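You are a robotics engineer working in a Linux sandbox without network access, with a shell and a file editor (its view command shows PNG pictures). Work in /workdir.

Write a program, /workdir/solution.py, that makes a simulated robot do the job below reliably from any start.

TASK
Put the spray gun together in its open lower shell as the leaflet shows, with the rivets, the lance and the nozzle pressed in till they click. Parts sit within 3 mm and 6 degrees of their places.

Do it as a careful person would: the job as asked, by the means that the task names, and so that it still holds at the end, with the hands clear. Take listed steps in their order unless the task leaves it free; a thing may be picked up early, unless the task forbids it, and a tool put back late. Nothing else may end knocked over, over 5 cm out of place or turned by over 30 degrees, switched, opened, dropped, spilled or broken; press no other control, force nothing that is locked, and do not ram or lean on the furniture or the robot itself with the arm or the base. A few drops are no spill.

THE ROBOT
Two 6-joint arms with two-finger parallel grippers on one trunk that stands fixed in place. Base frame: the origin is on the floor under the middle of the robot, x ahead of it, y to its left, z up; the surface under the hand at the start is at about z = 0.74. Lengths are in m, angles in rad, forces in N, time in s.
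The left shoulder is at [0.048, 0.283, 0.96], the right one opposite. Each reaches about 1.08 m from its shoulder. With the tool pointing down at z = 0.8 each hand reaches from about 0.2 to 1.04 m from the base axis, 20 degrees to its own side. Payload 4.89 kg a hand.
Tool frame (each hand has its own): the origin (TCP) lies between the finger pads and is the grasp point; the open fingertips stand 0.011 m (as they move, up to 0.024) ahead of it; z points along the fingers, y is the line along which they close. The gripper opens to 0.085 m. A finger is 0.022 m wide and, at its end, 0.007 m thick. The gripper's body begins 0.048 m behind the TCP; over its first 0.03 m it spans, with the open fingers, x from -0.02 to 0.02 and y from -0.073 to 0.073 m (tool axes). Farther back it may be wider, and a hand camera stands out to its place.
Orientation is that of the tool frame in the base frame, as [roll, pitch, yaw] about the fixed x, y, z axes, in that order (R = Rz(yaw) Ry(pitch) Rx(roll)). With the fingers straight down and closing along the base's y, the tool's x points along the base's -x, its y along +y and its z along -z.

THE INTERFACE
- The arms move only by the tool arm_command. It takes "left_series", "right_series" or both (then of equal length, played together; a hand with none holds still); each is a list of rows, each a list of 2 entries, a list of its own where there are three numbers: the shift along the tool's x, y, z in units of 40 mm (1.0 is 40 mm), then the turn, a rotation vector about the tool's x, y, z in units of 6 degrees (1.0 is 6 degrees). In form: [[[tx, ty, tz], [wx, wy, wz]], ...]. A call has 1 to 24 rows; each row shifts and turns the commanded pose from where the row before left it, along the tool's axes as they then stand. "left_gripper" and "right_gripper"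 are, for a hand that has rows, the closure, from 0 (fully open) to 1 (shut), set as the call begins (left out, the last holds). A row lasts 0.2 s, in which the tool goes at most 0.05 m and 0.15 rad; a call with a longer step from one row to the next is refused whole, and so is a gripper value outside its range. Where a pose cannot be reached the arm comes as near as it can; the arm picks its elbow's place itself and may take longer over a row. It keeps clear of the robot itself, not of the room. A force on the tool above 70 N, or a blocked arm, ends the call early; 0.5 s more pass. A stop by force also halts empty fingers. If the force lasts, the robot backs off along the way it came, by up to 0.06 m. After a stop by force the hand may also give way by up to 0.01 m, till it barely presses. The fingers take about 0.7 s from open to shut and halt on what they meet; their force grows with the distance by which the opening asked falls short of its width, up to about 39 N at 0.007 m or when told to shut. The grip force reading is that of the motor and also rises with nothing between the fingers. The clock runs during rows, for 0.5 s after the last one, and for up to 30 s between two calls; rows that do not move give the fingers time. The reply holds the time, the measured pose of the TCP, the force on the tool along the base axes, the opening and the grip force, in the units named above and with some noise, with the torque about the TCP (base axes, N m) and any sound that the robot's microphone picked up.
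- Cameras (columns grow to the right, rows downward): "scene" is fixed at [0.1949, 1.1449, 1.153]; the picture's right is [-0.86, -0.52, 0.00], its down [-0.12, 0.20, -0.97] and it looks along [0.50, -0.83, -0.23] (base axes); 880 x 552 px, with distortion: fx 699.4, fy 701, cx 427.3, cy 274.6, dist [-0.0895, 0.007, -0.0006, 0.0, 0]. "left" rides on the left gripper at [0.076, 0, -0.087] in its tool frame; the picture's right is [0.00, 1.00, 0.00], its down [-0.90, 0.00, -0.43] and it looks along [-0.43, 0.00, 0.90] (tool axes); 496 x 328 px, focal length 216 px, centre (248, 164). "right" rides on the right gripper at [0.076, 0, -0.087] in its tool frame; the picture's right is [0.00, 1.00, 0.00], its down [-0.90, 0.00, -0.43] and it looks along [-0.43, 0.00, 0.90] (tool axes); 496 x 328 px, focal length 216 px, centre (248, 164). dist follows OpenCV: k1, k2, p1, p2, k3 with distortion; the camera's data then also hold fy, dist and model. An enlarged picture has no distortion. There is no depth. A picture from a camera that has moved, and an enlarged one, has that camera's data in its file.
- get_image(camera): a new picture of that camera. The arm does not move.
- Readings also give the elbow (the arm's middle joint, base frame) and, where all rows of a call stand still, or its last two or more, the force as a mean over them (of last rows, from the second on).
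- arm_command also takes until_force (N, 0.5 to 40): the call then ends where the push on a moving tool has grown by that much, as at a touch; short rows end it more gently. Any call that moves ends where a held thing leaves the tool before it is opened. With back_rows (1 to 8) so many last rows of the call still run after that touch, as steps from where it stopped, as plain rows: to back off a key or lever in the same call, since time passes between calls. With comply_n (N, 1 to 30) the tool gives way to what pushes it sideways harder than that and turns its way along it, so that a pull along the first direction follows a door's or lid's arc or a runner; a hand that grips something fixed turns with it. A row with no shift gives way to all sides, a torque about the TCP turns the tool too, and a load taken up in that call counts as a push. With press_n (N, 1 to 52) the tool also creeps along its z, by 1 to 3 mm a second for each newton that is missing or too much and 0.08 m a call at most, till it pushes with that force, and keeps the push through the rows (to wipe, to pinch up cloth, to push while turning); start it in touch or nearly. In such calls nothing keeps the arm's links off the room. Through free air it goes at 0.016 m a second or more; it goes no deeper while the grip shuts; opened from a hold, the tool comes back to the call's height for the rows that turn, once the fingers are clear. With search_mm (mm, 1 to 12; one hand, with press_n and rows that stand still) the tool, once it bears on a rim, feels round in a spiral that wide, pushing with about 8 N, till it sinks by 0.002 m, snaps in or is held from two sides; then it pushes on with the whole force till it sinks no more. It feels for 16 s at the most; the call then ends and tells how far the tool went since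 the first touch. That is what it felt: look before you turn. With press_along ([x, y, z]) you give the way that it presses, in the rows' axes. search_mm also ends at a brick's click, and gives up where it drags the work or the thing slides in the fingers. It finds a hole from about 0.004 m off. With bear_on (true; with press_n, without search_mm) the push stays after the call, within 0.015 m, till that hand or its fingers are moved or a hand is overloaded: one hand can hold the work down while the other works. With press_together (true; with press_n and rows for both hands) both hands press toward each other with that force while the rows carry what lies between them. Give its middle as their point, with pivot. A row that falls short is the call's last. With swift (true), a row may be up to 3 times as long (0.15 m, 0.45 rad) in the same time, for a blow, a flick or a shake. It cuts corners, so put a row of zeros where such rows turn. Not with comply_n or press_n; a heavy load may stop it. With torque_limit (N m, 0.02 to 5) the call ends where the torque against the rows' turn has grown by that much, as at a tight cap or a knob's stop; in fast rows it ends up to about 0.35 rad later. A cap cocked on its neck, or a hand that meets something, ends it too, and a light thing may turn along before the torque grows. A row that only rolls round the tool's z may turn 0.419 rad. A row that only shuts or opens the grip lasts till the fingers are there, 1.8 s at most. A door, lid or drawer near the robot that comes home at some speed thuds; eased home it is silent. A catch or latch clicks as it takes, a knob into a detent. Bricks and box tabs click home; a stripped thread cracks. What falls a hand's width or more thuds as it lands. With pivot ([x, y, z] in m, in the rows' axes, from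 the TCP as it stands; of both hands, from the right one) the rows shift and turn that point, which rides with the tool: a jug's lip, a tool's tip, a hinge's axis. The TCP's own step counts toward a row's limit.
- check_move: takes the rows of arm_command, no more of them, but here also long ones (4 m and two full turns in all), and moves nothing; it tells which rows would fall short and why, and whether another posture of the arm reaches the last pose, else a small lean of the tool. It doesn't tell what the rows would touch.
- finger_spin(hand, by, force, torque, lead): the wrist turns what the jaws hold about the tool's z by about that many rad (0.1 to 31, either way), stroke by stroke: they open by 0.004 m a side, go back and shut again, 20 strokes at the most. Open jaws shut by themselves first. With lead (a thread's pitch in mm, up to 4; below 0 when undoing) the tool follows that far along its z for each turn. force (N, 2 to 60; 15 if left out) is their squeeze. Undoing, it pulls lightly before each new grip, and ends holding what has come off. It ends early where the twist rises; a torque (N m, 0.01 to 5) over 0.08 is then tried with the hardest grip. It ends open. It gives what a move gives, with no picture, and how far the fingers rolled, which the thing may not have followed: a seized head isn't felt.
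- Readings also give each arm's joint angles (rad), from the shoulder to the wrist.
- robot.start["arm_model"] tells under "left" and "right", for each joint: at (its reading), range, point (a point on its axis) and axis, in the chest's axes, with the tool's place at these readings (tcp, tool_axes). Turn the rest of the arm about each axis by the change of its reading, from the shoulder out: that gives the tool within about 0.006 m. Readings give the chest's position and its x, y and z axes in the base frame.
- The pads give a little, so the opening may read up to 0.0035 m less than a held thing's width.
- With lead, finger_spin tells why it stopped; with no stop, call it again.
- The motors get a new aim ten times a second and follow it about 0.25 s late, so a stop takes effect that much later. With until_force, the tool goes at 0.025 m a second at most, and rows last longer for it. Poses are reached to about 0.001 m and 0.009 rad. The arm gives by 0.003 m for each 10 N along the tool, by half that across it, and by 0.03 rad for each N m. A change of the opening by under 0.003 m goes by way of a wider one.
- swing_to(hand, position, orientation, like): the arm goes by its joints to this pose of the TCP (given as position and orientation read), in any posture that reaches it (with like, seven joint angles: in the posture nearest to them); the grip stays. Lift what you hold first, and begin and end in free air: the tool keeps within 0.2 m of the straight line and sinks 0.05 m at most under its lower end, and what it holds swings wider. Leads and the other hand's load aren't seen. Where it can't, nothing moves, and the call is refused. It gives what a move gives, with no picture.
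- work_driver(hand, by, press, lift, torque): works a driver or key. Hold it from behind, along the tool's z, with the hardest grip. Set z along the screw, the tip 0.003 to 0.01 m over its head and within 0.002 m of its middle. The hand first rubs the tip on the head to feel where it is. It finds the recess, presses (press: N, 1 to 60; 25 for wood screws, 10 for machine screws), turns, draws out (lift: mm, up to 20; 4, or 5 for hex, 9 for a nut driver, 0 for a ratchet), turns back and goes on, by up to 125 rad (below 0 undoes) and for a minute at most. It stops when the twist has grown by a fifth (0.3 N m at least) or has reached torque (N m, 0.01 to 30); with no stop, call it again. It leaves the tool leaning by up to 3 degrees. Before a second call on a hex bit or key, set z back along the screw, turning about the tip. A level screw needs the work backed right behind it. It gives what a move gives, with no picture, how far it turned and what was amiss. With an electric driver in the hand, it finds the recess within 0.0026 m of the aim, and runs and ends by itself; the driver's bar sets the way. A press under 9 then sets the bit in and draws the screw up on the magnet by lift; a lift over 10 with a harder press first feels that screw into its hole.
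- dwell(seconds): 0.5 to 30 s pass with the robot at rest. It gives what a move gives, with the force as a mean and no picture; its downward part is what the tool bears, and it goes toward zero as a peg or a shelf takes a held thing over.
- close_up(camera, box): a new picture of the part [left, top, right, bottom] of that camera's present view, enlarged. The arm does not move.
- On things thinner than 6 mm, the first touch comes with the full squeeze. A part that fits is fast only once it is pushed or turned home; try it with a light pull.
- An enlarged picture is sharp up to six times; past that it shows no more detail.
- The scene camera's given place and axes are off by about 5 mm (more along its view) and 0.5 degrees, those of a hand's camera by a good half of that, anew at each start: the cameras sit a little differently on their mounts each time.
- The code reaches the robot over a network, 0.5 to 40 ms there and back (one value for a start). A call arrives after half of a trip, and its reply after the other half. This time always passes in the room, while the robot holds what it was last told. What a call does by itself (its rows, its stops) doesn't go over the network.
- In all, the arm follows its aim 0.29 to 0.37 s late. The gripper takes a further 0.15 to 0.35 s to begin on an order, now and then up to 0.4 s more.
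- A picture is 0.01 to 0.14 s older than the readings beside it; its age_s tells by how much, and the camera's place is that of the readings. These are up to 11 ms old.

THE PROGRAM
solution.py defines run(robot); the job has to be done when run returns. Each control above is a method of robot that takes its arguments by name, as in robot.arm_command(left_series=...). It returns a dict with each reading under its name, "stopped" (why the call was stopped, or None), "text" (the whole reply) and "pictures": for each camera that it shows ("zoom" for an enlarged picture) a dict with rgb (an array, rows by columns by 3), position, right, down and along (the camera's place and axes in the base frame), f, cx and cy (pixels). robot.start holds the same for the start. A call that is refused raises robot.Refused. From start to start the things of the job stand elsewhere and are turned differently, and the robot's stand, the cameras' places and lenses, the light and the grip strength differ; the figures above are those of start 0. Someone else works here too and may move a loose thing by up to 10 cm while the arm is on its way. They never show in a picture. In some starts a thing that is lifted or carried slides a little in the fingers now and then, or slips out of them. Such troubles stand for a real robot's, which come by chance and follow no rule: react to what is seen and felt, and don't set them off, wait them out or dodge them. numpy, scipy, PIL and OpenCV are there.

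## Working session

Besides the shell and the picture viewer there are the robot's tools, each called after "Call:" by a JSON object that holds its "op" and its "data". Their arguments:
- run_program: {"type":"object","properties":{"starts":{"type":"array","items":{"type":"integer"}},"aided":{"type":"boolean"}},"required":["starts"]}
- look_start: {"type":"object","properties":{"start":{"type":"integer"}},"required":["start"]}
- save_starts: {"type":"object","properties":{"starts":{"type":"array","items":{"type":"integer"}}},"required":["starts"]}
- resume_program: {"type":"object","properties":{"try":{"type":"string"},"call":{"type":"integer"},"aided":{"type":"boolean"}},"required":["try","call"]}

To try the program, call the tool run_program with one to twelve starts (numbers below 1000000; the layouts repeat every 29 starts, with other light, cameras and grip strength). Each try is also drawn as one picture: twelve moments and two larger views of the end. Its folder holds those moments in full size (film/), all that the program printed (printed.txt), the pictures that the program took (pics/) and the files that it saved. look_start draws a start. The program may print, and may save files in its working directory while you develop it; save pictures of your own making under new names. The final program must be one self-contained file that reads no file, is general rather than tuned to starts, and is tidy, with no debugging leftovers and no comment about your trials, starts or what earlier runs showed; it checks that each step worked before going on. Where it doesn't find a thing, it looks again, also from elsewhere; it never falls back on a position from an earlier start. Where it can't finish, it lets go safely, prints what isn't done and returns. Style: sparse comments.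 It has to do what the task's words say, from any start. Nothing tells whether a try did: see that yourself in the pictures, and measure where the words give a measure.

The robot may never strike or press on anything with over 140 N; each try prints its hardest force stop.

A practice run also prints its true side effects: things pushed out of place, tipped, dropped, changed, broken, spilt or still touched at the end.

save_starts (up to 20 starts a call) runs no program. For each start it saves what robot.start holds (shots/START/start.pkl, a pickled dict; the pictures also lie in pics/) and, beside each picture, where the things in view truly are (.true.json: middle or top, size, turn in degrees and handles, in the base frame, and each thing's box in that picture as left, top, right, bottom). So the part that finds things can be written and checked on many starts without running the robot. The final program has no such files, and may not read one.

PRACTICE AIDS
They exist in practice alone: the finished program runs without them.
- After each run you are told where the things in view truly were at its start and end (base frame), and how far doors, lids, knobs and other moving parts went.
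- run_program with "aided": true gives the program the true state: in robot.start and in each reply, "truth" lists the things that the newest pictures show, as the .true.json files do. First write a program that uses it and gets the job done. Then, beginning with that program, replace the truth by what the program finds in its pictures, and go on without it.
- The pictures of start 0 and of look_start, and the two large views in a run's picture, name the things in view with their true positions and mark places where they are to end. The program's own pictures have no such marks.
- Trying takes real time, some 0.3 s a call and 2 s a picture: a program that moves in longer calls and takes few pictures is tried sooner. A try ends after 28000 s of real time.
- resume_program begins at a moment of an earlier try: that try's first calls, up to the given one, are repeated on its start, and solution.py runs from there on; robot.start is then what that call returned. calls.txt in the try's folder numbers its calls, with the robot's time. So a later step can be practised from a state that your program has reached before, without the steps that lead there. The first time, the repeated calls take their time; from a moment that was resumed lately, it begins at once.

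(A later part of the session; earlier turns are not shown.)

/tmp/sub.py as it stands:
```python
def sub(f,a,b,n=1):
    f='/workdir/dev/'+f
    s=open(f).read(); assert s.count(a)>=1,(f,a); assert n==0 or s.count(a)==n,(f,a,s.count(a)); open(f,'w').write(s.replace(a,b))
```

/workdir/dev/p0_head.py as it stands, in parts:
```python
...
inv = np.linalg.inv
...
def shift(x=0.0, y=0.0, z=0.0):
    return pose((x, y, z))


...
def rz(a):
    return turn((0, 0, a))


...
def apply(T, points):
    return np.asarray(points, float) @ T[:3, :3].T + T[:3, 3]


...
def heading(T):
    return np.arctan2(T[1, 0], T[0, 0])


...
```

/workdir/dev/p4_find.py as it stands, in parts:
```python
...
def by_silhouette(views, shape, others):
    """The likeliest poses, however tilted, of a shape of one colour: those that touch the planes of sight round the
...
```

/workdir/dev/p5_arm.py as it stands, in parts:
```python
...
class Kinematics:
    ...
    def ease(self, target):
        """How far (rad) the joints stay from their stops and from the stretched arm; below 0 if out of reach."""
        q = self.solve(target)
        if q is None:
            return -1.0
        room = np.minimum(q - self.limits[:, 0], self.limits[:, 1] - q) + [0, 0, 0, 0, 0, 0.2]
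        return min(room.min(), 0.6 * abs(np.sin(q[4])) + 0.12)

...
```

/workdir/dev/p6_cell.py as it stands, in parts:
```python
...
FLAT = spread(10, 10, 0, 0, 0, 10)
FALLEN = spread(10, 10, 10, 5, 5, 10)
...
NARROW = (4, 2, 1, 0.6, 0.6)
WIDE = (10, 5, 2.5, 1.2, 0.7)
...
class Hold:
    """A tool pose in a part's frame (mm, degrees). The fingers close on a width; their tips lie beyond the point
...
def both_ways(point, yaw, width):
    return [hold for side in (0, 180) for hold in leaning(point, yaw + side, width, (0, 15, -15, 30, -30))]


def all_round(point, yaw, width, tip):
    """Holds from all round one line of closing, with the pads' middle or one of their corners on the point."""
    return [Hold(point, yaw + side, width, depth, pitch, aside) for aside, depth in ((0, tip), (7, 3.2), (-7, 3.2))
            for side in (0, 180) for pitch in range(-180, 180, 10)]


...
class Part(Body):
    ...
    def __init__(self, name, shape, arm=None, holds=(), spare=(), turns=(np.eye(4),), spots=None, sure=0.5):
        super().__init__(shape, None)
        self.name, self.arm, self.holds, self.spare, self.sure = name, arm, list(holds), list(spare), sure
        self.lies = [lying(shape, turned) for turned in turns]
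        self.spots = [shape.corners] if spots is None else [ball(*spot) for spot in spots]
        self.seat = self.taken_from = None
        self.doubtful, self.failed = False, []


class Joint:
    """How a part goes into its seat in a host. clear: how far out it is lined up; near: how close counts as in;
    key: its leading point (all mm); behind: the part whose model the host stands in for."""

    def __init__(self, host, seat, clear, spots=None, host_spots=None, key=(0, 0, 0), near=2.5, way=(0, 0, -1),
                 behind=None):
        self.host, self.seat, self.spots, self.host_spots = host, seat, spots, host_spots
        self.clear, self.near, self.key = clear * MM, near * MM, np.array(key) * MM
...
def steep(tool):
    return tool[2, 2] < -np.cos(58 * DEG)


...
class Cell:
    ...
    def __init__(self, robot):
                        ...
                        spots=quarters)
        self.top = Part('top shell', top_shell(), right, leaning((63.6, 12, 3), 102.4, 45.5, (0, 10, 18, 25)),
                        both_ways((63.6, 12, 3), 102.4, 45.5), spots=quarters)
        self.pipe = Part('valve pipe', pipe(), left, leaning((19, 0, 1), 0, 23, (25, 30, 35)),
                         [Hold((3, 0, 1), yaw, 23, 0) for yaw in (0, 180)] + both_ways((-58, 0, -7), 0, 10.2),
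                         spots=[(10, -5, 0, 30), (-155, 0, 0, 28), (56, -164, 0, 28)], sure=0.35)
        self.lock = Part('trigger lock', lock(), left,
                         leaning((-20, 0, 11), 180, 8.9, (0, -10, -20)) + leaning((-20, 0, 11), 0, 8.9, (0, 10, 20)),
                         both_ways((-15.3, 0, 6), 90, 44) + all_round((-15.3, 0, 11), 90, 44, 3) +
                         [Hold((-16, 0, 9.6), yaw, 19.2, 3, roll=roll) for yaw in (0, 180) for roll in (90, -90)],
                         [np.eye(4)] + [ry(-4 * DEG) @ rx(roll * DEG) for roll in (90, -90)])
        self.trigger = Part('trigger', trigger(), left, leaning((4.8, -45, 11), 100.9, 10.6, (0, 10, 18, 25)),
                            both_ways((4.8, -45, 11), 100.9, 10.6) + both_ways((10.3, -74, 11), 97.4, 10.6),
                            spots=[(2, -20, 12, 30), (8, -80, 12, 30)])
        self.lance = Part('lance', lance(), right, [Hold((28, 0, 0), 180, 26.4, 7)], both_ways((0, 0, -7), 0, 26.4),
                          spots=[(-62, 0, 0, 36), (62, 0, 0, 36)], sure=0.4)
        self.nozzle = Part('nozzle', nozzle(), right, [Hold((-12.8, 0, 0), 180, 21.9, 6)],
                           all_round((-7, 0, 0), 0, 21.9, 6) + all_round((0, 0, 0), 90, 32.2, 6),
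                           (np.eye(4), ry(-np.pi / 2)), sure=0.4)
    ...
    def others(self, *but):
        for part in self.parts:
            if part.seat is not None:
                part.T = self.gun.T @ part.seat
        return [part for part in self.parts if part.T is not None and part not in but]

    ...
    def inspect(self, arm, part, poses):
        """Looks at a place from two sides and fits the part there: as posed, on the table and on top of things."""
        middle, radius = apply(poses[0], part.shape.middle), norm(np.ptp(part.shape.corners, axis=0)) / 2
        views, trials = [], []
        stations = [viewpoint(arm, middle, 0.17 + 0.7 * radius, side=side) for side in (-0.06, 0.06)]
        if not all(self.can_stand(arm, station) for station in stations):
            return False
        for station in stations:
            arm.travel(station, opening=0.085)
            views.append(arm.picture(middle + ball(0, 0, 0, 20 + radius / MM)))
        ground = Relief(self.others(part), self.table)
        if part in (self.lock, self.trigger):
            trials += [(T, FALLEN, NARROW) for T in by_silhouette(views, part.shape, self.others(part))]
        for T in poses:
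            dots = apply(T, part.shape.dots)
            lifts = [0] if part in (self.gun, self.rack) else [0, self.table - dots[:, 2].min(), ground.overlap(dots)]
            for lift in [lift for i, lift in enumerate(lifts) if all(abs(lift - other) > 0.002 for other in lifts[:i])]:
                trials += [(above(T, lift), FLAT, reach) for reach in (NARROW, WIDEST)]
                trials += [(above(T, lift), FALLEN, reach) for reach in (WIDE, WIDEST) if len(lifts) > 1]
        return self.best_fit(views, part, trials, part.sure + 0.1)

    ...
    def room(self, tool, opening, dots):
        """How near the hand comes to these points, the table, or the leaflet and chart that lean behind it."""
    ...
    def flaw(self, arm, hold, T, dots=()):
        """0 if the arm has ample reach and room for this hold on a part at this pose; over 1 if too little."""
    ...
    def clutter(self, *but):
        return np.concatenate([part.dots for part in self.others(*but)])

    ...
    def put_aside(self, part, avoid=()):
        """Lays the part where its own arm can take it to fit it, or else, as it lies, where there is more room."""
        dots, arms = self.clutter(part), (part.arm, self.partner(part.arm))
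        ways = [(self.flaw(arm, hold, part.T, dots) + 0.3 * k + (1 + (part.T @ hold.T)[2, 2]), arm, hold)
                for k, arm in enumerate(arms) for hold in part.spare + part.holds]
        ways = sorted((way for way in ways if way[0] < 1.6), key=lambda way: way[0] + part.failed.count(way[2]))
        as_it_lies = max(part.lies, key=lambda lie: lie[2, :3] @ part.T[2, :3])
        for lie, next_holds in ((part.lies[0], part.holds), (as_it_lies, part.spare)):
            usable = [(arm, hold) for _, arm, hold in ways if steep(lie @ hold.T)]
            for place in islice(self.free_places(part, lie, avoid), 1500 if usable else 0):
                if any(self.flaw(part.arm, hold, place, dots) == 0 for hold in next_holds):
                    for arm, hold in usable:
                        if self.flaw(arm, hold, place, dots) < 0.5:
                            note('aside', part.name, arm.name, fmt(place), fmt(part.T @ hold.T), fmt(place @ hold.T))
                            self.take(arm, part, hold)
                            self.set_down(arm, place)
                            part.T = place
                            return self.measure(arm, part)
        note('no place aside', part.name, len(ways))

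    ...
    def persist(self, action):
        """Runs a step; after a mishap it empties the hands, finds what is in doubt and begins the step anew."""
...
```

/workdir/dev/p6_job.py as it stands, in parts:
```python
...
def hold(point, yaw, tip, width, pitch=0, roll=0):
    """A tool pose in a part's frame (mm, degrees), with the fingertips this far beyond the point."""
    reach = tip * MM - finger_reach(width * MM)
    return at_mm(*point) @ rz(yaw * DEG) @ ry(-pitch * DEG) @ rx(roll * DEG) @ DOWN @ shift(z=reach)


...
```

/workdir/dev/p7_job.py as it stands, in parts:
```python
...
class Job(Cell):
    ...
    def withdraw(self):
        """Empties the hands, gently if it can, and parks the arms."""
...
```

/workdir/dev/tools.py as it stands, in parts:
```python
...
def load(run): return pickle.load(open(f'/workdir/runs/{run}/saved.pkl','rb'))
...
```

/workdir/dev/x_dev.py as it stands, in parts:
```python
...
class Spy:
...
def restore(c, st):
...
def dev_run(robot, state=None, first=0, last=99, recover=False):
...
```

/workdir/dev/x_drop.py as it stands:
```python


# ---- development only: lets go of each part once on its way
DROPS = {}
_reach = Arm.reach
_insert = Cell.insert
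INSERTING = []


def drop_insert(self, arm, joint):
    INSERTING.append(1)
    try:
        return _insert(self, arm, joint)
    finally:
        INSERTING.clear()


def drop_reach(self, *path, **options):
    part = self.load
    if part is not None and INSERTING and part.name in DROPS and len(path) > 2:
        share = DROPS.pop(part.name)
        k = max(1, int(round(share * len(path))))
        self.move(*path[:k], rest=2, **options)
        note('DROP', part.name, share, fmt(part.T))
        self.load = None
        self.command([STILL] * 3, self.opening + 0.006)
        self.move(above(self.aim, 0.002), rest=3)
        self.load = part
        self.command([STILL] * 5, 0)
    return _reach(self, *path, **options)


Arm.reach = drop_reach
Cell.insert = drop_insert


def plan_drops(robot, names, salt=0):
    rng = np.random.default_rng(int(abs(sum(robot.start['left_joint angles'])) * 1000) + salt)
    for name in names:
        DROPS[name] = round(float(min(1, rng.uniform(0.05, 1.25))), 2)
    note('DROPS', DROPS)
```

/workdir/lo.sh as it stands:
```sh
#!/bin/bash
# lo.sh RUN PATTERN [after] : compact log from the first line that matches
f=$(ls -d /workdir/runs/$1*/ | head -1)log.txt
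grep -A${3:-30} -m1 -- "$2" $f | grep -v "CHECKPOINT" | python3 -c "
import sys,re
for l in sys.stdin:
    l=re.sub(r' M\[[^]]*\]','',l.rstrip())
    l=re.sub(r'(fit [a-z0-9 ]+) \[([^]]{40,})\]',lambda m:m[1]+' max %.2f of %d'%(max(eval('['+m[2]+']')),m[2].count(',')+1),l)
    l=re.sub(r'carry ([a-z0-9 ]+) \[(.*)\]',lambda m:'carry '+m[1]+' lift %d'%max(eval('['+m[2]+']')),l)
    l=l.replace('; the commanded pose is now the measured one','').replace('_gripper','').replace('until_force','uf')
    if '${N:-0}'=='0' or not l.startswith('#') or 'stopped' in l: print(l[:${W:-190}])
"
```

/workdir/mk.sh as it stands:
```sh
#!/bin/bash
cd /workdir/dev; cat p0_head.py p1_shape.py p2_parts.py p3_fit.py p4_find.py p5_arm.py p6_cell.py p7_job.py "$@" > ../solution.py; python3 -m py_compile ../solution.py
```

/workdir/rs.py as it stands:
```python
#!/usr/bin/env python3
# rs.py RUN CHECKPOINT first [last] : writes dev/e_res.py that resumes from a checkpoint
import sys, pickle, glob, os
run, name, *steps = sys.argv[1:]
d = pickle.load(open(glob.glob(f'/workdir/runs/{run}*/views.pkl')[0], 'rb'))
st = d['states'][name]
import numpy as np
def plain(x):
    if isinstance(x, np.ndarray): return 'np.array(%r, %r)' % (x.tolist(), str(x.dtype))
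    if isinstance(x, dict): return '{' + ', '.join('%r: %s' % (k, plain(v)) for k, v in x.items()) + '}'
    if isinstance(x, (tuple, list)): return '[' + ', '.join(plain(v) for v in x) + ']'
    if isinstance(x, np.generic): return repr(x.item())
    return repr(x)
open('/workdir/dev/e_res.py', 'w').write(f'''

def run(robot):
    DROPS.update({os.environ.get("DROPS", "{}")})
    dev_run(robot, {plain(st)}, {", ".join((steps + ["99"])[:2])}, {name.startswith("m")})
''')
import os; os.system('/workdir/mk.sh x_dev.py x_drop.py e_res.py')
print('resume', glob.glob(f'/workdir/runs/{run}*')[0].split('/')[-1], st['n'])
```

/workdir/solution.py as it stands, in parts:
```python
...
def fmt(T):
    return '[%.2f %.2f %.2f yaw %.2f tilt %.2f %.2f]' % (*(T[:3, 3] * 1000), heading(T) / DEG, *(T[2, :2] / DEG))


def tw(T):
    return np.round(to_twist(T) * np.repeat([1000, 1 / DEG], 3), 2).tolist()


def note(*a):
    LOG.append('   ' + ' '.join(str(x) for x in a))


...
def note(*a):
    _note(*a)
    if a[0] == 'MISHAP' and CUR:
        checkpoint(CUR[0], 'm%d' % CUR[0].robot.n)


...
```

```bash
cd /workdir && cp /tmp/sub.py dev/sub.py && cp /tmp/st.py dev/st.py && cat > dev/p8_run.py <<'EOF'


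def run(robot):
    job = Job(robot)
    steps = job.steps()
    try:
        while steps:
            job.persist(steps[0][1])
            steps.pop(0)
        print('The spray gun is put together.')
    except Exception as trouble:
        print(f'Stopped, since {trouble}. Not done: {", ".join(name for name, _ in steps)}.')
    job.withdraw()
EOF
cat > fin.sh <<'EOF'
#!/bin/bash
# the clean build: no notes, no development code
cd /workdir/dev; cat p0_head.py p1_shape.py p2_parts.py p3_fit.py p4_find.py p5_arm.py p6_cell.py p7_job.py p8_run.py | grep -v '^ *note(' > ../solution.py
python3 -m py_compile ../solution.py && ! grep -n 'note(\|fmt(\|tw(' ../solution.py; wc -l ../solution.py
EOF
chmod +x fin.sh && ./fin.sh && cp -r dev dev_bak2 && python3 -c "import pyflakes" 2>&1
```

```text
1606 ../solution.py
Traceback (most recent call last):
  File "<string>", line 1, in <module>
    import pyflakes
ModuleNotFoundError: No module named 'pyflakes'
```

Call:
{"op": "run_program", "data": {"starts": [49,50,51,52]}}

```text
start 49: the program ran to its end; ended at 718 s after 476 calls; force stops 0; side effects: none; picture: runs/033_start49/film.png
truly, at the start (base frame, m): lower gun shell middle [0.823, 0.012, 0.754], turned -82.0 degrees; gun valve pipe middle [0.781, 0.297, 0.751], turned 97.0 degrees; gun trigger middle [0.758, 0.307, 0.75], turned -110.0 degrees; trigger lock middle [0.723, 0.391, 0.75], turned -125.0 degrees; top gun shell middle [0.763, -0.264, 0.748], turned -78.0 degrees; push rivet middle [0.93, -0.137, 0.76], turned 180.0 degrees; push rivet middle [0.93, -0.173, 0.76], turned 180.0 degrees; push rivet middle [0.93, -0.209, 0.76], turned 180.0 degrees; push rivet middle [0.93, -0.245, 0.76], turned 180.0 degrees; push rivet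 middle [0.93, -0.281, 0.76], turned 180.0 degrees; short lance middle [0.664, 0.026, 0.751], turned 24.0 degrees; lance nozzle middle [0.93, -0.338, 0.773], turned -167.0 degrees; black lead middle [0.693, -0.436, 0.743]; black plug middle [0.78, -0.415, 0.746], turned -90.0 degrees; black plug middle [0.78, -0.457, 0.746], turned -90.0 degrees; red lead middle [0.697, -0.53, 0.743]
truly, at the end (base frame, m): lower gun shell middle [0.748, 0.049, 0.754], turned 90.0 degrees; gun valve pipe middle [0.77, 0.035, 0.756], turned -34.0 degrees; gun trigger middle [0.749, 0.058, 0.754], turned 91.0 degrees; trigger lock middle [0.811, 0.105, 0.755], turned 91.0 degrees; top gun shell middle [0.748, 0.049, 0.764], turned 90.0 degrees; push rivet middle [0.755, 0.105, 0.762], turned 180.0 degrees; push rivet middle [0.668, 0.069, 0.762], turned 179.0 degrees; push rivet middle [0.822, 0.011, 0.762], turned 178.0 degrees; push rivet middle [0.671, -0.042, 0.762], turned 180.0 degrees; push rivet middle [0.701, -0.021, 0.762], turned 178.0 degrees; short lance middle [0.686, -0.169, 0.756], turned -21.0 degrees; lance nozzle middle [0.687, -0.266, 0.756], turned 128.0 degrees; black lead middle [0.693, -0.436, 0.743]; black plug middle [0.78, -0.415, 0.746], turned -90.0 degrees; red lead middle [0.697, -0.53, 0.743]; black plug middle [0.78, -0.457, 0.746], turned -90.0 degrees
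The spray gun is put together.

start 50: the program ran to its end; ended at 686 s after 460 calls; force stops 0; side effects: none; picture: runs/033_start50/film.png
truly, at the start (base frame, m): lower gun shell middle [0.831, 0.02, 0.754], turned -78.0 degrees; gun valve pipe middle [0.844, 0.351, 0.751], turned 106.0 degrees; gun trigger middle [0.707, 0.181, 0.75], turned -88.0 degrees; trigger lock middle [0.656, 0.258, 0.75], turned -62.0 degrees; top gun shell middle [0.786, -0.274, 0.748], turned -94.0 degrees; push rivet middle [0.93, -0.137, 0.76], turned 180.0 degrees; push rivet middle [0.93, -0.173, 0.76], turned 180.0 degrees; push rivet middle [0.93, -0.209, 0.76], turned 180.0 degrees; push rivet middle [0.93, -0.245, 0.76], turned 180.0 degrees; push rivet middle [0.93, -0.281, 0.76], turned 180.0 degrees; short lance middle [0.677, 0.014, 0.751], turned 11.0 degrees; lance nozzle middle [0.93, -0.338, 0.773], turned -167.0 degrees; black lead middle [0.693, -0.436, 0.743]; black plug middle [0.78, -0.415, 0.746], turned -90.0 degrees; black plug middle [0.78, -0.457, 0.746], turned -90.0 degrees; red plug middle [0.784, -0.509, 0.746], turned -90.0 degrees
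truly, at the end (base frame, m): lower gun shell middle [0.748, 0.047, 0.754], turned 90.0 degrees; gun valve pipe middle [0.771, 0.033, 0.756], turned -34.0 degrees; gun trigger middle [0.75, 0.057, 0.754], turned 90.0 degrees; trigger lock middle [0.812, 0.103, 0.755], turned 91.0 degrees; top gun shell middle [0.748, 0.048, 0.764], turned 90.0 degrees; push rivet middle [0.756, 0.103, 0.762], turned 179.0 degrees; push rivet middle [0.669, 0.068, 0.762], turned 179.0 degrees; push rivet middle [0.823, 0.009, 0.762], turned 179.0 degrees; push rivet middle [0.671, -0.043, 0.762], turned 180.0 degrees; push rivet middle [0.701, -0.022, 0.762], turned 180.0 degrees; short lance middle [0.687, -0.17, 0.756], turned -163.0 degrees; lance nozzle middle [0.687, -0.266, 0.756], turned 76.0 degrees; black lead middle [0.693, -0.436, 0.743]; black plug middle [0.78, -0.415, 0.746], turned -90.0 degrees; red lead middle [0.697, -0.53, 0.743]; black plug middle [0.78, -0.457, 0.746], turned -90.0 degrees
The spray gun is put together.

start 51: the program ran to its end; ended at 695 s after 456 calls; force stops 0; side effects: none; picture: runs/033_start51/film.png
truly, at the start (base frame, m): lower gun shell middle [0.84, 0.01, 0.754], turned -89.0 degrees; gun valve pipe middle [0.758, 0.269, 0.751], turned 105.0 degrees; gun trigger middle [0.677, 0.224, 0.75], turned -53.0 degrees; trigger lock middle [0.79, 0.348, 0.75], turned -70.0 degrees; top gun shell middle [0.742, -0.248, 0.748], turned -79.0 degrees; push rivet middle [0.93, -0.137, 0.76], turned 180.0 degrees; push rivet middle [0.93, -0.173, 0.76], turned 180.0 degrees; push rivet middle [0.93, -0.209, 0.76], turned 180.0 degrees; push rivet middle [0.93, -0.245, 0.76], turned 180.0 degrees; push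 rivet middle [0.93, -0.281, 0.76], turned 180.0 degrees; short lance middle [0.671, -0.017, 0.751], turned -13.0 degrees; lance nozzle middle [0.93, -0.338, 0.773], turned -167.0 degrees; black lead middle [0.693, -0.436, 0.743]; black plug middle [0.78, -0.415, 0.746], turned -90.0 degrees; black plug middle [0.78, -0.457, 0.746], turned -90.0 degrees; red plug middle [0.784, -0.509, 0.746], turned -90.0 degrees
truly, at the end (base frame, m): lower gun shell middle [0.75, 0.05, 0.754], turned 90.0 degrees; gun valve pipe middle [0.774, 0.035, 0.756], turned -34.0 degrees; gun trigger middle [0.752, 0.06, 0.754], turned 91.0 degrees; trigger lock middle [0.814, 0.105, 0.755], turned 91.0 degrees; top gun shell middle [0.751, 0.05, 0.764], turned 90.0 degrees; push rivet middle [0.758, 0.106, 0.762], turned 180.0 degrees; push rivet middle [0.671, 0.07, 0.762], turned 162.0 degrees; push rivet middle [0.825, 0.011, 0.762], turned 178.0 degrees; push rivet middle [0.673, -0.041, 0.762], turned 179.0 degrees; push rivet middle [0.703, -0.02, 0.762], turned 179.0 degrees; short lance middle [0.688, -0.168, 0.756], turned -114.0 degrees; lance nozzle middle [0.689, -0.264, 0.755], turned 157.0 degrees; black lead middle [0.693, -0.436, 0.743]; black plug middle [0.78, -0.415, 0.746], turned -90.0 degrees; red lead middle [0.697, -0.53, 0.743]; black plug middle [0.78, -0.457, 0.746], turned -90.0 degrees
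the valve pipe was not gripped; trying again
The spray gun is put together.

start 52: the program ran to its end; ended at 701 s after 451 calls; force stops 0; side effects: none; picture: runs/033_start52/film.png
truly, at the start (base frame, m): lower gun shell middle [0.844, 0.035, 0.754], turned -77.0 degrees; gun valve pipe middle [0.854, 0.325, 0.751], turned 119.0 degrees; gun trigger middle [0.699, 0.279, 0.75], turned -124.0 degrees; trigger lock middle [0.663, 0.406, 0.75], turned -102.0 degrees; top gun shell middle [0.729, -0.256, 0.748], turned -86.0 degrees; push rivet middle [0.93, -0.137, 0.76], turned 180.0 degrees; push rivet middle [0.93, -0.173, 0.76], turned 180.0 degrees; push rivet middle [0.93, -0.209, 0.76], turned 180.0 degrees; push rivet middle [0.93, -0.245, 0.76], turned 180.0 degrees; push rivet middle [0.93, -0.281, 0.76], turned 180.0 degrees; short lance middle [0.655, 0.089, 0.751], turned 30.0 degrees; lance nozzle middle [0.93, -0.338, 0.773], turned -167.0 degrees; black lead middle [0.693, -0.436, 0.743]; black plug middle [0.78, -0.415, 0.746], turned -90.0 degrees
truly, at the end (base frame, m): lower gun shell middle [0.749, 0.047, 0.754], turned 90.0 degrees; gun valve pipe middle [0.772, 0.032, 0.756], turned -34.0 degrees; gun trigger middle [0.751, 0.056, 0.754], turned 90.0 degrees; trigger lock middle [0.813, 0.102, 0.755], turned 91.0 degrees; top gun shell middle [0.749, 0.046, 0.764], turned 90.0 degrees; push rivet middle [0.756, 0.103, 0.762], turned 174.0 degrees; push rivet middle [0.67, 0.067, 0.762], turned 180.0 degrees; push rivet middle [0.823, 0.008, 0.762], turned 179.0 degrees; push rivet middle [0.672, -0.044, 0.762], turned 178.0 degrees; push rivet middle [0.702, -0.023, 0.762], turned 179.0 degrees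; short lance middle [0.687, -0.171, 0.756], turned 0.0 degrees; lance nozzle middle [0.687, -0.267, 0.756], turned 92.0 degrees; black lead middle [0.693, -0.436, 0.743]; black plug middle [0.78, -0.415, 0.746], turned -90.0 degrees; red lead middle [0.697, -0.53, 0.743]; black plug middle [0.78, -0.457, 0.746], turned -90.0 degrees
the lance slipped; trying again
The spray gun is put together.
```

```bash
cd /workdir && ls runs | tail -5 && ls runs/033_start52 && cat runs/033_start52/printed.txt && head -c 600 runs/033_start52/calls.txt; cp solution.py dev_bak2/solution_033.py; ls /tmp/sub.py /tmp/st.py
```

```text
032_start19
033_start49
033_start50
033_start51
033_start52
calls.txt
film
film.png
pics
printed.txt
solution.py
the lance slipped; trying again
The spray gun is put together.
1 2.2 s arm_command
2 4.9 s arm_command
3 4.9 s get_image
4 4.9 s get_image
5 6.3 s close_up
6 9.5 s arm_command
7 9.5 s close_up
8 9.6 s close_up
9 12.6 s arm_command
10 12.6 s close_up
11 12.7 s close_up
12 15.7 s arm_command
13 15.7 s close_up
14 15.7 s close_up
15 18.4 s arm_command
16 18.4 s close_up
17 18.4 s close_up
18 20.9 s arm_command
19 20.9 s get_image
20 22.1 s close_up
21 24.6 s arm_command
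22 24.6 s close_up
23 24.6 s close_up
24 28.0 s arm_command
25 31.2 s arm_command
26 31.2 s get_image
27 31.3 s get_image
28 32.0 s close_up
29 34.3 s arm_command
30 34.3 s close_up
31 34.4 s/tmp/st.py
/tmp/sub.py
```

View /workdir/runs/033_start52/film.png

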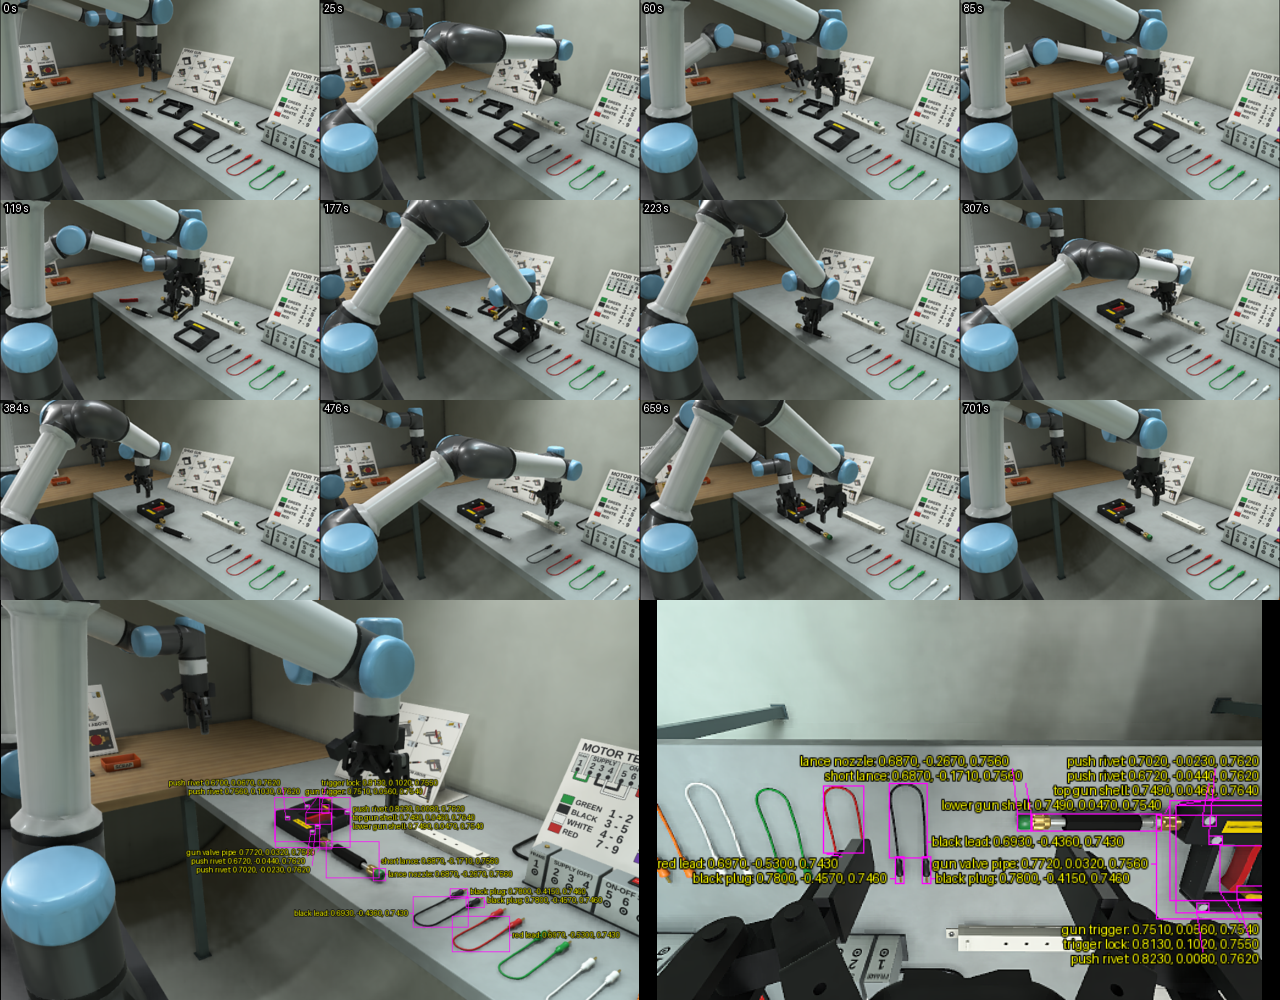

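```bash
cd /workdir && cat > /tmp/e.py <<'EOF'
exec(open('/tmp/sub.py').read())
sub('p6_cell.py','''        self.doubtful, self.failed = False, []

''','''        self.doubtful, self.failed = False, []

    def nearest_lie(self, T):
        return max(self.lies, key=lambda lie: lie[2, :3] @ T[2, :3])

    def laid_flat(self, T, table):
        lie = self.nearest_lie(T)
        return shift(*apply(T, self.shape.middle)[:2], table) @ rz(heading(T @ inv(lie))) @ lie

''')
sub('p6_cell.py','''            trials += [(T, FALLEN, NARROW) for T in by_silhouette(views, part.shape, self.others(part))]
''','''            for T in by_silhouette(views, part.shape, self.others(part)):
                trials += [(T, FALLEN, NARROW), (part.laid_flat(T, self.table), FLAT, WIDE)]
''')
sub('p6_cell.py','''        as_it_lies = max(part.lies, key=lambda lie: lie[2, :3] @ part.T[2, :3])
        for lie, next_holds in ((part.lies[0], part.holds), (as_it_lies, part.spare)):''','''        for lie, next_holds in ((part.lies[0], part.holds), (part.nearest_lie(part.T), part.spare)):''')
EOF
python3 /tmp/e.py && python3 rs.py 030_start19 m103 3 3
```

```text
resume 030_start19 103
```

Call:
{"op": "resume_program", "data": {"try": "030_start19", "call": 103, "aided": true}}

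```text
start 19: the program ran to its end; ended at 504 s after 190 calls; force stops 0; side effects: none; picture: runs/034_start19/film.png
truly, at the start (base frame, m): lower gun shell middle [0.841, 0.009, 0.754], turned -87.0 degrees; gun valve pipe middle [0.785, 0.288, 0.751], turned 93.0 degrees; gun trigger middle [0.799, 0.304, 0.75], turned -59.0 degrees; trigger lock middle [0.685, 0.265, 0.75], turned -117.0 degrees; top gun shell middle [0.773, -0.231, 0.748], turned -88.0 degrees; push rivet middle [0.93, -0.137, 0.76], turned 180.0 degrees; push rivet middle [0.93, -0.173, 0.76], turned 180.0 degrees; push rivet middle [0.93, -0.209, 0.76], turned 180.0 degrees; push rivet middle [0.93, -0.245, 0.76], turned 180.0 degrees; push rivet middle [0.93, -0.281, 0.76], turned 180.0 degrees; short lance middle [0.695, 0.02, 0.751], turned 25.0 degrees; lance nozzle middle [0.93, -0.338, 0.773], turned -167.0 degrees; black lead middle [0.693, -0.436, 0.743]; black plug middle [0.78, -0.415, 0.746], turned -90.0 degrees; black plug middle [0.78, -0.457, 0.746], turned -90.0 degrees; red lead middle [0.697, -0.53, 0.743]
truly, at the end (base frame, m): lower gun shell middle [0.841, 0.009, 0.754], turned -87.0 degrees; gun valve pipe middle [0.818, 0.021, 0.756], turned 161.0 degrees; gun trigger middle [0.799, 0.304, 0.75], turned -59.0 degrees; trigger lock middle [0.739, 0.101, 0.746], turned -105.0 degrees; top gun shell middle [0.773, -0.231, 0.748], turned -88.0 degrees; push rivet middle [0.93, -0.137, 0.76], turned 180.0 degrees; push rivet middle [0.93, -0.173, 0.76], turned 180.0 degrees; push rivet middle [0.93, -0.209, 0.76], turned 180.0 degrees; push rivet middle [0.93, -0.245, 0.76], turned 180.0 degrees; push rivet middle [0.93, -0.281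, 0.76], turned 180.0 degrees; short lance middle [0.695, 0.02, 0.751], turned 25.0 degrees; lance nozzle middle [0.93, -0.338, 0.773], turned -167.0 degrees; black lead middle [0.693, -0.436, 0.743]; black plug middle [0.78, -0.415, 0.746], turned -90.0 degrees; red lead middle [0.697, -0.53, 0.743]; black plug middle [0.78, -0.457, 0.746], turned -90.0 degrees
resumed; trying again
the trigger lock cannot be gripped as it lies; trying again
the trigger lock cannot be gripped as it lies; trying again
the trigger lock cannot be gripped as it lies; trying again
the trigger lock cannot be gripped as it lies; trying again
the trigger lock cannot be gripped as it lies; trying again
the trigger lock cannot be gripped as it lies; trying again
the trigger lock cannot be gripped as it lies; trying again
trouble 3 fitting the trigger lock Trouble('too much went wrong')
```

```bash
cd /workdir && N=1 ./lo.sh 034 MISHAP 120 | cut -c1-170 | head -50
```

```text
   MISHAP resumed
   fit trigger lock max 0.76 of 22 [795.21 10.35 744.43 yaw 80.07 tilt -9.41 -55.69] [-31.98, 27.52, -30.52, 19.56, 134.76, -115.04]
   no place aside trigger lock 0
   no place aside trigger lock 0
   choose trigger lock [99. 99. 99. 99. 99. 99.]
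   MISHAP the trigger lock cannot be gripped as it lies
   fit trigger lock max 0.86 of 18 [770.80 -16.42 746.93 yaw -99.52 tilt 4.00 -57.16] [-30.58, -0.8, 19.57, -8.59, -179.08, -15.32]
   aside trigger lock left [726.76 87.78 746.93 yaw -105.00 tilt 4.00 -57.16] [784.39 -1.88 764.83 yaw 170.48 tilt -0.00 -4.00] [741.68 100.96 764.83 yaw 165.00 tilt -0.0
   fit trigger lock [0.75, 0.75] [770.59 -16.24 746.93 yaw -99.40 tilt 4.00 -57.16] [-0.15, -0.01, -0.24, 0.01, -0.12, 0.0]
   off [-0.79, 1.09, 0.2, 0.18, -0.28, 0.11]
   carry trigger lock lift 31
#120 t184.1 l n4 {'uf': 3} p[740.3, 100.7, 765.4] F[0.0, 0.0, 0.5] w44.1 g39 stopped in row 4 (left hand): |
   fit trigger lock [0.75, 0.75] [726.62 87.78 746.93 yaw -104.91 tilt 4.00 -57.16] [0.04, 0.0, -0.14, 0.01, -0.09, 0.0]
   aside trigger lock left [726.76 87.78 746.93 yaw -105.00 tilt 4.00 -57.16] [741.51 100.98 764.83 yaw 165.09 tilt -0.00 -4.00] [741.68 100.96 764.83 yaw 165.00 tilt -0.
   fit trigger lock [0.76, 0.76] [726.47 87.66 746.93 yaw -104.90 tilt 4.00 -57.16] [0.15, 0.01, -0.11, 0.0, -0.0, 0.0]
   off [0.5, -0.59, -0.18, 0.01, -0.28, 0.11]
   carry trigger lock lift 23
#132 t205.9 l n4 {'uf': 3} p[743.0, 101.0, 764.9] F[0.8, 0.2, 0.8] w44.2 g40 stopped in row 4 (left hand): |
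   fit trigger lock [0.74, 0.74] [727.21 87.66 746.93 yaw -105.46 tilt 4.00 -57.16] [0.01, 0.0, 0.47, -0.03, 0.46, 0.0]
   choose trigger lock [99. 99. 99. 99. 99. 99.]
   MISHAP the trigger lock cannot be gripped as it lies
   fit trigger lock max 0.89 of 18 [727.14 88.09 747.50 yaw -105.32 tilt 4.72 -57.05] [-0.36, -0.59, -0.18, -2.34, -0.12, -0.72]
   aside trigger lock left [726.76 87.78 746.93 yaw -105.00 tilt 4.00 -57.16] [741.88 102.34 766.70 yaw -105.32 tilt 4.72 2.34] [740.54 102.13 766.77 yaw -105.00 tilt 4.0
   fit trigger lock [0.75, 0.74] [727.25 88.05 747.50 yaw -105.48 tilt 4.72 -57.05] [0.01, -0.0, 0.11, -0.01, 0.16, 0.01]
   off [0.33, 0.3, -0.06, -0.03, -0.1, 0.17]
   carry trigger lock lift 24
#150 t238.3 l n4 {'uf': 3} p[739.9, 103.1, 766.7] F[0.2, 0.2, 0.9] w20.0 g40 stopped in row 4 (left hand): |
   fit trigger lock [0.59, 0.59] [726.22 88.14 746.93 yaw -105.10 tilt 4.00 -57.16] [-0.2, -0.01, -0.62, -0.01, 0.1, -0.0]
   aside trigger lock left [726.76 87.78 746.93 yaw -105.00 tilt 4.00 -57.16] [741.16 101.29 764.83 yaw 164.90 tilt 0.00 -4.00] [741.68 100.96 764.83 yaw 165.00 tilt -0.0
   fit trigger lock [0.75, 0.75] [726.38 87.86 746.93 yaw -105.09 tilt 4.00 -57.16] [0.23, 0.02, 0.23, 0.0, -0.01, 0.0]
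   off [-0.4, -1.04, -0.26, 0.24, 0.01, 0.1]
   carry trigger lock lift 24
#163 t264.1 l n4 {'uf': 3} p[741.0, 100.9, 764.3] F[-0.4, -0.3, 0.5] w43.9 g40 stopped in row 4 (left hand): |
   fit trigger lock [0.75, 0.74] [726.43 87.25 746.93 yaw -105.01 tilt 4.00 -57.16] [0.6, 0.04, -0.19, -0.0, 0.01, 0.0]
   choose trigger lock [99. 99. 99. 99. 99. 99.]
   MISHAP the trigger lock cannot be gripped as it lies
   fit trigger lock max 0.72 of 18 [726.01 87.63 746.93 yaw -105.55 tilt 4.00 -57.16] [-0.26, -0.02, -0.5, -0.04, 0.54, 0.0]
   aside trigger lock left [726.76 87.78 746.93 yaw -105.00 tilt 4.00 -57.16] [741.06 100.66 764.83 yaw 164.45 tilt -0.00 -4.00] [741.68 100.96 764.83 yaw 165.00 tilt -0.
   fit trigger lock [0.75, 0.75] [726.47 87.55 746.93 yaw -105.04 tilt 4.00 -57.16] [-0.04, -0.0, 0.46, 0.04, -0.51, 0.0]
   off [0.89, 1.1, 1.09, -0.22, 0.07, 0.16]
   carry trigger lock lift 24
#180 t293.7 l n4 {'uf': 3} p[743.4, 99.7, 765.6] F[-0.7, 0.2, 0.2] w44.0 g39 stopped in row 4 (left hand): |
   fit trigger lock [0.75, 0.75] [727.62 86.98 746.93 yaw -105.36 tilt 4.00 -57.16] [0.55, 0.04, 1.03, -0.02, 0.36, 0.0]
   aside trigger lock left [726.76 87.78 746.93 yaw -105.00 tilt 4.00 -57.16] [742.62 100.07 764.83 yaw 164.64 tilt -0.00 -4.00] [741.68 100.96 764.83 yaw 165.00 tilt -0.
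   fit trigger lock [0.75, 0.75] [727.46 86.79 746.93 yaw -105.27 tilt 4.00 -57.16] [0.23, 0.02, -0.1, 0.01, -0.09, -0.0]
   off [-0.28, -0.84, 0.43, 0.3, -0.18, -0.05]
   carry trigger lock lift 23
#192 t315.5 l n4 {'uf': 3} p[741.9, 101.4, 765.2] F[0.3, 1.2, 1.1] w44.2 g40 stopped in row 4 (left hand): |
   fit trigger lock [0.75, 0.75] [727.11 87.92 746.93 yaw -105.01 tilt 4.00 -57.16] [-0.22, -0.02, 0.31, -0.0, 0.01, 0.0]
   choose trigger lock [99. 99. 99. 99. 99. 99.]
```

```bash
cd /workdir && cat > dev/off.py <<'EOF'
# offline Job from a checkpoint
import pickle, glob, sys, types
src=''.join(open(f'/workdir/dev/{f}.py').read() for f in 'p0_head p1_shape p2_parts p3_fit p4_find p5_arm p6_cell p7_job x_dev'.split())
exec(compile(src,'all','exec'))
def note(*a): print('  ',*a)
def offline(run, ck, start=0):
    d=pickle.load(open(glob.glob(f'/workdir/runs/{run}*/views.pkl')[0],'rb'))
    r=types.SimpleNamespace(start=pickle.load(open(f'/workdir/shots/{start}/start.pkl','rb')),Refused=Exception)
    c=Job(Spy(r)); restore(c,d['states'][ck]); return c,d
EOF
cat > /tmp/t1.py <<'EOF'
exec(open('/workdir/dev/off.py').read())
d=pickle.load(open(glob.glob('/workdir/runs/034*/views.pkl')[0],'rb')); print(list(d['states']))
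c,d=offline('034',list(d['states'])[3],19)
p=c.lock; print(fmt(p.T)); dots=c.clutter(p)
for i,h in enumerate(p.spare):
    if steep(p.T@h.T) and steep(p.lies[0]@h.T):
        t=p.T@h.T
        print(i,round(h.width*1000),np.round(t[:3,2],2),np.round(t[:3,0],2),'room %.1f'%(c.room(t,h.width+0.008,dots)*1000),'bare %.1f'%(c.room(t,h.width+0.008,())*1000),'ease %.2f %.2f'%(c.left.kinematics.ease(t),c.right.kinematics.ease(t)),'upright %.1f'%(c.room(shift(.7,.2,c.table)@p.lies[0]@h.T,h.width+0.008,())*1000))
EOF
python3 /tmp/t1.py
```

```text
['m103', 'm108', 'm136', 'm167', 'm196', 'm227', 'm257', 'm285']
[726.43 87.25 746.93 yaw -105.01 tilt 4.00 -57.16]
32 44 [-0.75  0.16 -0.64] [-0.61  0.22  0.76] room -5.3 bare -5.3 ease -1.00 -1.00 upright 3.7
33 44 [-0.63  0.11 -0.76] [-0.73  0.24  0.64] room -4.1 bare -4.1 ease -1.00 -1.00 upright -9.1
59 44 [-0.63  0.11 -0.76] [ 0.73 -0.24 -0.64] room -4.1 bare -4.1 ease -1.00 -1.00 upright 2.5
60 44 [-0.75  0.16 -0.64] [ 0.61 -0.22 -0.76] room -15.9 bare -15.9 ease -1.00 -1.00 upright 3.7
104 44 [-0.75  0.16 -0.64] [-0.61  0.22  0.76] room -0.0 bare -0.0 ease -1.00 -1.00 upright -1.0
105 44 [-0.63  0.11 -0.76] [-0.73  0.24  0.64] room 0.2 bare 0.2 ease -1.00 -1.00 upright -14.6
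131 44 [-0.63  0.11 -0.76] [ 0.73 -0.24 -0.64] room -8.8 bare -8.8 ease -1.00 -1.00 upright 7.7
132 44 [-0.75  0.16 -0.64] [ 0.61 -0.22 -0.76] room -21.4 bare -21.4 ease -1.00 -1.00 upright 8.0
176 44 [-0.75  0.16 -0.64] [-0.61  0.22  0.76] room -10.7 bare -10.7 ease -1.00 -1.00 upright 8.0
177 44 [-0.63  0.11 -0.76] [-0.73  0.24  0.64] room -8.8 bare -8.8 ease -1.00 -1.00 upright -3.8
203 44 [-0.63  0.11 -0.76] [ 0.73 -0.24 -0.64] room 0.0 bare 0.2 ease -1.00 -1.00 upright -3.0
204 44 [-0.75  0.16 -0.64] [ 0.61 -0.22 -0.76] room -10.7 bare -10.7 ease -1.00 -1.00 upright -1.0
```

```bash
cd /workdir && cat > /tmp/t1.py <<'EOF'
exec(open('/workdir/dev/off.py').read())
c,d=offline('034','m167',19)
p=c.lock
for z in (13,15):
 for pitch in (-55,-50,-45,-40,-35,35,40,45,50,55):
  for aside in (8,-8):
    h=Hold((-15.3,0,z),90,44,2.4,pitch,aside)
    r=[c.room(shift(.7,.2,c.table)@lie@h.T,h.width+0.008,())*1000 if steep(lie@h.T) else -99 for lie in p.lies]
    if r[0]>-1 and max(r[1:])>-1: print(z,pitch,aside,np.round(r,1))
EOF
python3 /tmp/t1.py
```

```text
13 -45 -8 [ -0.2   1.3 -99. ]
13 35 8 [  2.2 -99.    1.2]
13 40 8 [  1.  -99.    1.2]
15 -55 -8 [ -0.2   1.6 -99. ]
15 -50 -8 [  0.8   1.5 -99. ]
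15 -45 -8 [  1.8   1.3 -99. ]
15 35 8 [  4.2 -99.    1.2]
15 40 8 [  3.  -99.    1.2]
15 45 8 [  0.9 -99.    1.3]
```

```bash
cd /workdir && cat > /tmp/e.py <<'EOF'
exec(open('/tmp/sub.py').read())
sub('p6_cell.py','''                         both_ways((-15.3, 0, 6), 90, 44) + all_round((-15.3, 0, 11), 90, 44, 3) +
''','''                         both_ways((-15.3, 0, 6), 90, 44) + all_round((-15.3, 0, 11), 90, 44, 3) +
                         [Hold((-15.3, 0, 15), yaw, 44, 1.8, *lean) for yaw in (90, -90) for lean in ((-45, -8), (40, 8))] +
''')
sub('p6_cell.py','''        for lie, next_holds in ((part.lies[0], part.holds), (part.nearest_lie(part.T), part.spare)):''',
'''        righting = [hold for hold in part.spare if steep(part.lies[0] @ hold.T)]
        for lie, next_holds in ((part.lies[0], part.holds), (part.nearest_lie(part.T), righting)):''')
sub('p6_cell.py','''if any(self.flaw(part.arm, hold, place, dots) == 0 for hold in next_holds):''','''if any(self.flaw(part.arm, hold, place, dots) < 0.3 for hold in next_holds):''')
EOF
python3 /tmp/e.py && python3 rs.py 030_start19 m103 3 3
```

```text
resume 030_start19 103
```

Call:
{"op": "resume_program", "data": {"try": "030_start19", "call": 103, "aided": true}}

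```text
start 19: the program ran to its end; ended at 267 s after 57 calls; force stops 0; side effects: none; picture: runs/035_start19/film.png
truly, at the start (base frame, m): lower gun shell middle [0.841, 0.009, 0.754], turned -87.0 degrees; gun valve pipe middle [0.785, 0.288, 0.751], turned 93.0 degrees; gun trigger middle [0.799, 0.304, 0.75], turned -59.0 degrees; trigger lock middle [0.685, 0.265, 0.75], turned -117.0 degrees; top gun shell middle [0.773, -0.231, 0.748], turned -88.0 degrees; push rivet middle [0.93, -0.137, 0.76], turned 180.0 degrees; push rivet middle [0.93, -0.173, 0.76], turned 180.0 degrees; push rivet middle [0.93, -0.209, 0.76], turned 180.0 degrees; push rivet middle [0.93, -0.245, 0.76], turned 180.0 degrees; push rivet middle [0.93, -0.281, 0.76], turned 180.0 degrees; short lance middle [0.695, 0.02, 0.751], turned 25.0 degrees; lance nozzle middle [0.93, -0.338, 0.773], turned -167.0 degrees; black lead middle [0.693, -0.436, 0.743]; black plug middle [0.78, -0.415, 0.746], turned -90.0 degrees; black plug middle [0.78, -0.457, 0.746], turned -90.0 degrees; red lead middle [0.697, -0.53, 0.743]
truly, at the end (base frame, m): lower gun shell middle [0.842, 0.011, 0.754], turned -87.0 degrees; gun valve pipe middle [0.819, 0.023, 0.756], turned 160.0 degrees; gun trigger middle [0.799, 0.304, 0.75], turned -59.0 degrees; trigger lock middle [0.782, -0.048, 0.755], turned -88.0 degrees; top gun shell middle [0.773, -0.231, 0.748], turned -88.0 degrees; push rivet middle [0.93, -0.137, 0.76], turned 180.0 degrees; push rivet middle [0.93, -0.173, 0.76], turned 180.0 degrees; push rivet middle [0.93, -0.209, 0.76], turned 180.0 degrees; push rivet middle [0.93, -0.245, 0.76], turned 180.0 degrees; push rivet middle [0.93, -0.281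, 0.76], turned 180.0 degrees; short lance middle [0.695, 0.02, 0.751], turned 25.0 degrees; lance nozzle middle [0.93, -0.338, 0.773], turned -167.0 degrees; black lead middle [0.693, -0.436, 0.743]; black plug middle [0.78, -0.415, 0.746], turned -90.0 degrees; red lead middle [0.697, -0.53, 0.743]; black plug middle [0.78, -0.457, 0.746], turned -90.0 degrees
resumed; trying again
the trigger lock cannot be gripped as it lies; trying again
done 249.3 152
```

```bash
cd /workdir && N=1 ./lo.sh 035 MISHAP 120 | cut -c1-170 | head -36
```

```text
   MISHAP resumed
   fit trigger lock max 0.82 of 22 [795.13 10.37 744.62 yaw 79.94 tilt -9.39 -55.71] [-31.99, 27.45, -30.33, 19.7, 134.74, -115.21]
   no place aside trigger lock 0
   no place aside trigger lock 0
   choose trigger lock [99. 99. 99. 99. 99. 99.]
   MISHAP the trigger lock cannot be gripped as it lies
   fit trigger lock max 0.83 of 18 [770.76 -16.49 746.93 yaw -99.52 tilt 4.00 -57.16] [-30.66, -0.56, 19.49, 8.56, 179.08, 15.17]
   aside trigger lock left [634.64 22.80 746.93 yaw -75.00 tilt 4.00 -57.16] [784.35 -1.94 764.83 yaw 170.48 tilt 0.00 -4.00] [640.98 41.67 764.83 yaw -165.00 tilt -0.00 
   fit trigger lock [0.75, 0.75] [770.61 -16.20 746.93 yaw -99.38 tilt 4.00 -57.16] [-0.25, -0.02, -0.2, 0.01, -0.13, 0.0]
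   off [-0.74, 0.82, 0.21, -0.1, -0.05, 0.07]
   carry trigger lock lift 31
#120 t188.7 l n4 {'uf': 3} p[640.2, 40.9, 765.2] F[-0.2, -0.1, 0.3] w44.1 g39 stopped in row 4 (left hand): |
   fit trigger lock [0.75, 0.75] [634.10 22.57 746.93 yaw -75.17 tilt 4.00 -57.16] [0.08, 0.01, -0.59, -0.01, 0.17, 0.0]
   aside trigger lock left [640.00 24.69 740.21 yaw -90.00 tilt 0.00 0.00] [654.35 45.10 764.94 yaw -169.92 tilt 43.78 -4.00] [620.88 39.99 765.55 yaw 180.00 tilt -36.83 
   fit trigger lock [0.79, 0.54] [634.48 22.77 746.93 yaw -75.14 tilt 4.00 -57.16] [-0.09, -0.01, 0.41, 0.0, -0.04, 0.0]
   off [0.31, -0.43, -0.27, -0.06, 0.05, 0.04]
   carry trigger lock lift 31
#132 t214.9 l n4 {'uf': 3} p[621.2, 39.7, 766.7] F[0.1, -0.3, 1.0] w44.3 g39 stopped in row 4 (left hand): |
   fit trigger lock [0.62, 0.62] [641.52 24.71 740.21 yaw -87.86 tilt 0.00 0.00] [-0.02, 1.52, 0.0, 0.0, -0.0, 2.14]
   choose trigger lock [0. 0. 0. 0. 0. 0.]
   fit trigger lock [0.94, 0.94] [639.82 24.97 740.21 yaw -87.46 tilt -0.00 0.00] [-0.32, -1.69, 0.0, 0.0, 0.0, 0.4]
   off [0.66, -0.11, -0.21, 0.21, 0.11, 0.38]
   carry trigger lock lift 28
   sight trigger lock [0.92 0.77] in hand [0.34, 0.1, -0.67, -0.1, 0.2, 0.08] host [0.22, -0.34, -0.0, 0.0, 0.0, -0.02]
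#147 t243.2 l n12 {'uf': 6} p[781.6, -42.6, 781.0] F[-0.1, 0.5, 1.4] w8.6 g40 stopped in row 12 (left hand): |
   in trigger lock 1.1 [-0.5, 0.85, 1.11, -0.01, 0.16, 0.02]
   seated trigger lock [0.86 0.85] [0.66, -0.06, 0.0, -0.0, -0.01, -0.28]
   AFTER [('lower gun shell', [0.842, 0.011, 0.754], -87.0, 0), ('gun valve pipe', [0.819, 0.023, 0.756], 160.0, 90), ('gun trigger', [0.799, 0.304, 0.75], -59.0, 0), ('t
   INGUN shell 0,0,14 0 | pipe -13,-22,16 -112 | trigger -295,-28,10 27 | lock 56,-63,15 0 | shell 238,-82,8 0 | rivet 152,80,20 -93 | rivet 188,78,20 -93 | rivet 224,76,
```

```bash
cd /workdir && cat > rs.py <<'EOF'
#!/usr/bin/env python3
# rs.py RUN:CHECKPOINT:first:last[:drops] ... : a build that resumes from whichever checkpoint it is started at
import sys, pickle, glob, os
import numpy as np
def plain(x):
    if isinstance(x, np.ndarray): return 'np.array(%r, %r)' % (x.tolist(), str(x.dtype))
    if isinstance(x, dict): return '{' + ', '.join('%r: %s' % (k, plain(v)) for k, v in x.items()) + '}'
    if isinstance(x, (tuple, list)): return '[' + ', '.join(plain(v) for v in x) + ']'
    if isinstance(x, np.generic): return repr(x.item())
    return repr(x)
cases = []
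for arg in sys.argv[1:]:
    run, name, first, last, *drops = arg.split(':')
    folder = glob.glob(f'/workdir/runs/{run}*/views.pkl')[0][:-9]
    d = pickle.load(open(folder + 'views.pkl', 'rb'))
    st = d['states'][name]
    t = [float(l.split()[1]) for l in open(folder + 'calls.txt') if l.split()[0] == str(st['n'])][0]
    drops = {k.replace('_', ' '): float(v) for k, v in (e.split('=') for e in drops[0].split(','))} if drops else {}
    cases.append(f'({t}, {drops}, {plain(st)}, {first}, {last}, {name.startswith("m")})')
    print('resume', folder.split('/')[-2], st['n'], t)
open('/workdir/dev/e_res.py', 'w').write(f'''

def run(robot):
    cases = [{", ".join(cases)}]
    t, drops, *rest = min(cases, key=lambda case: abs(case[0] - robot.start['t']))
    DROPS.update(drops)
    dev_run(robot, *rest)
''')
os.system('/workdir/mk.sh x_dev.py x_drop.py e_res.py')
EOF
python3 rs.py 030_start15:m116:3:3 030_start16:m121:3:3 030_start17:m97:3:3
```

```text
resume 030_start15 116 172.3
resume 030_start16 121 182.5
resume 030_start17 97 142.0
```

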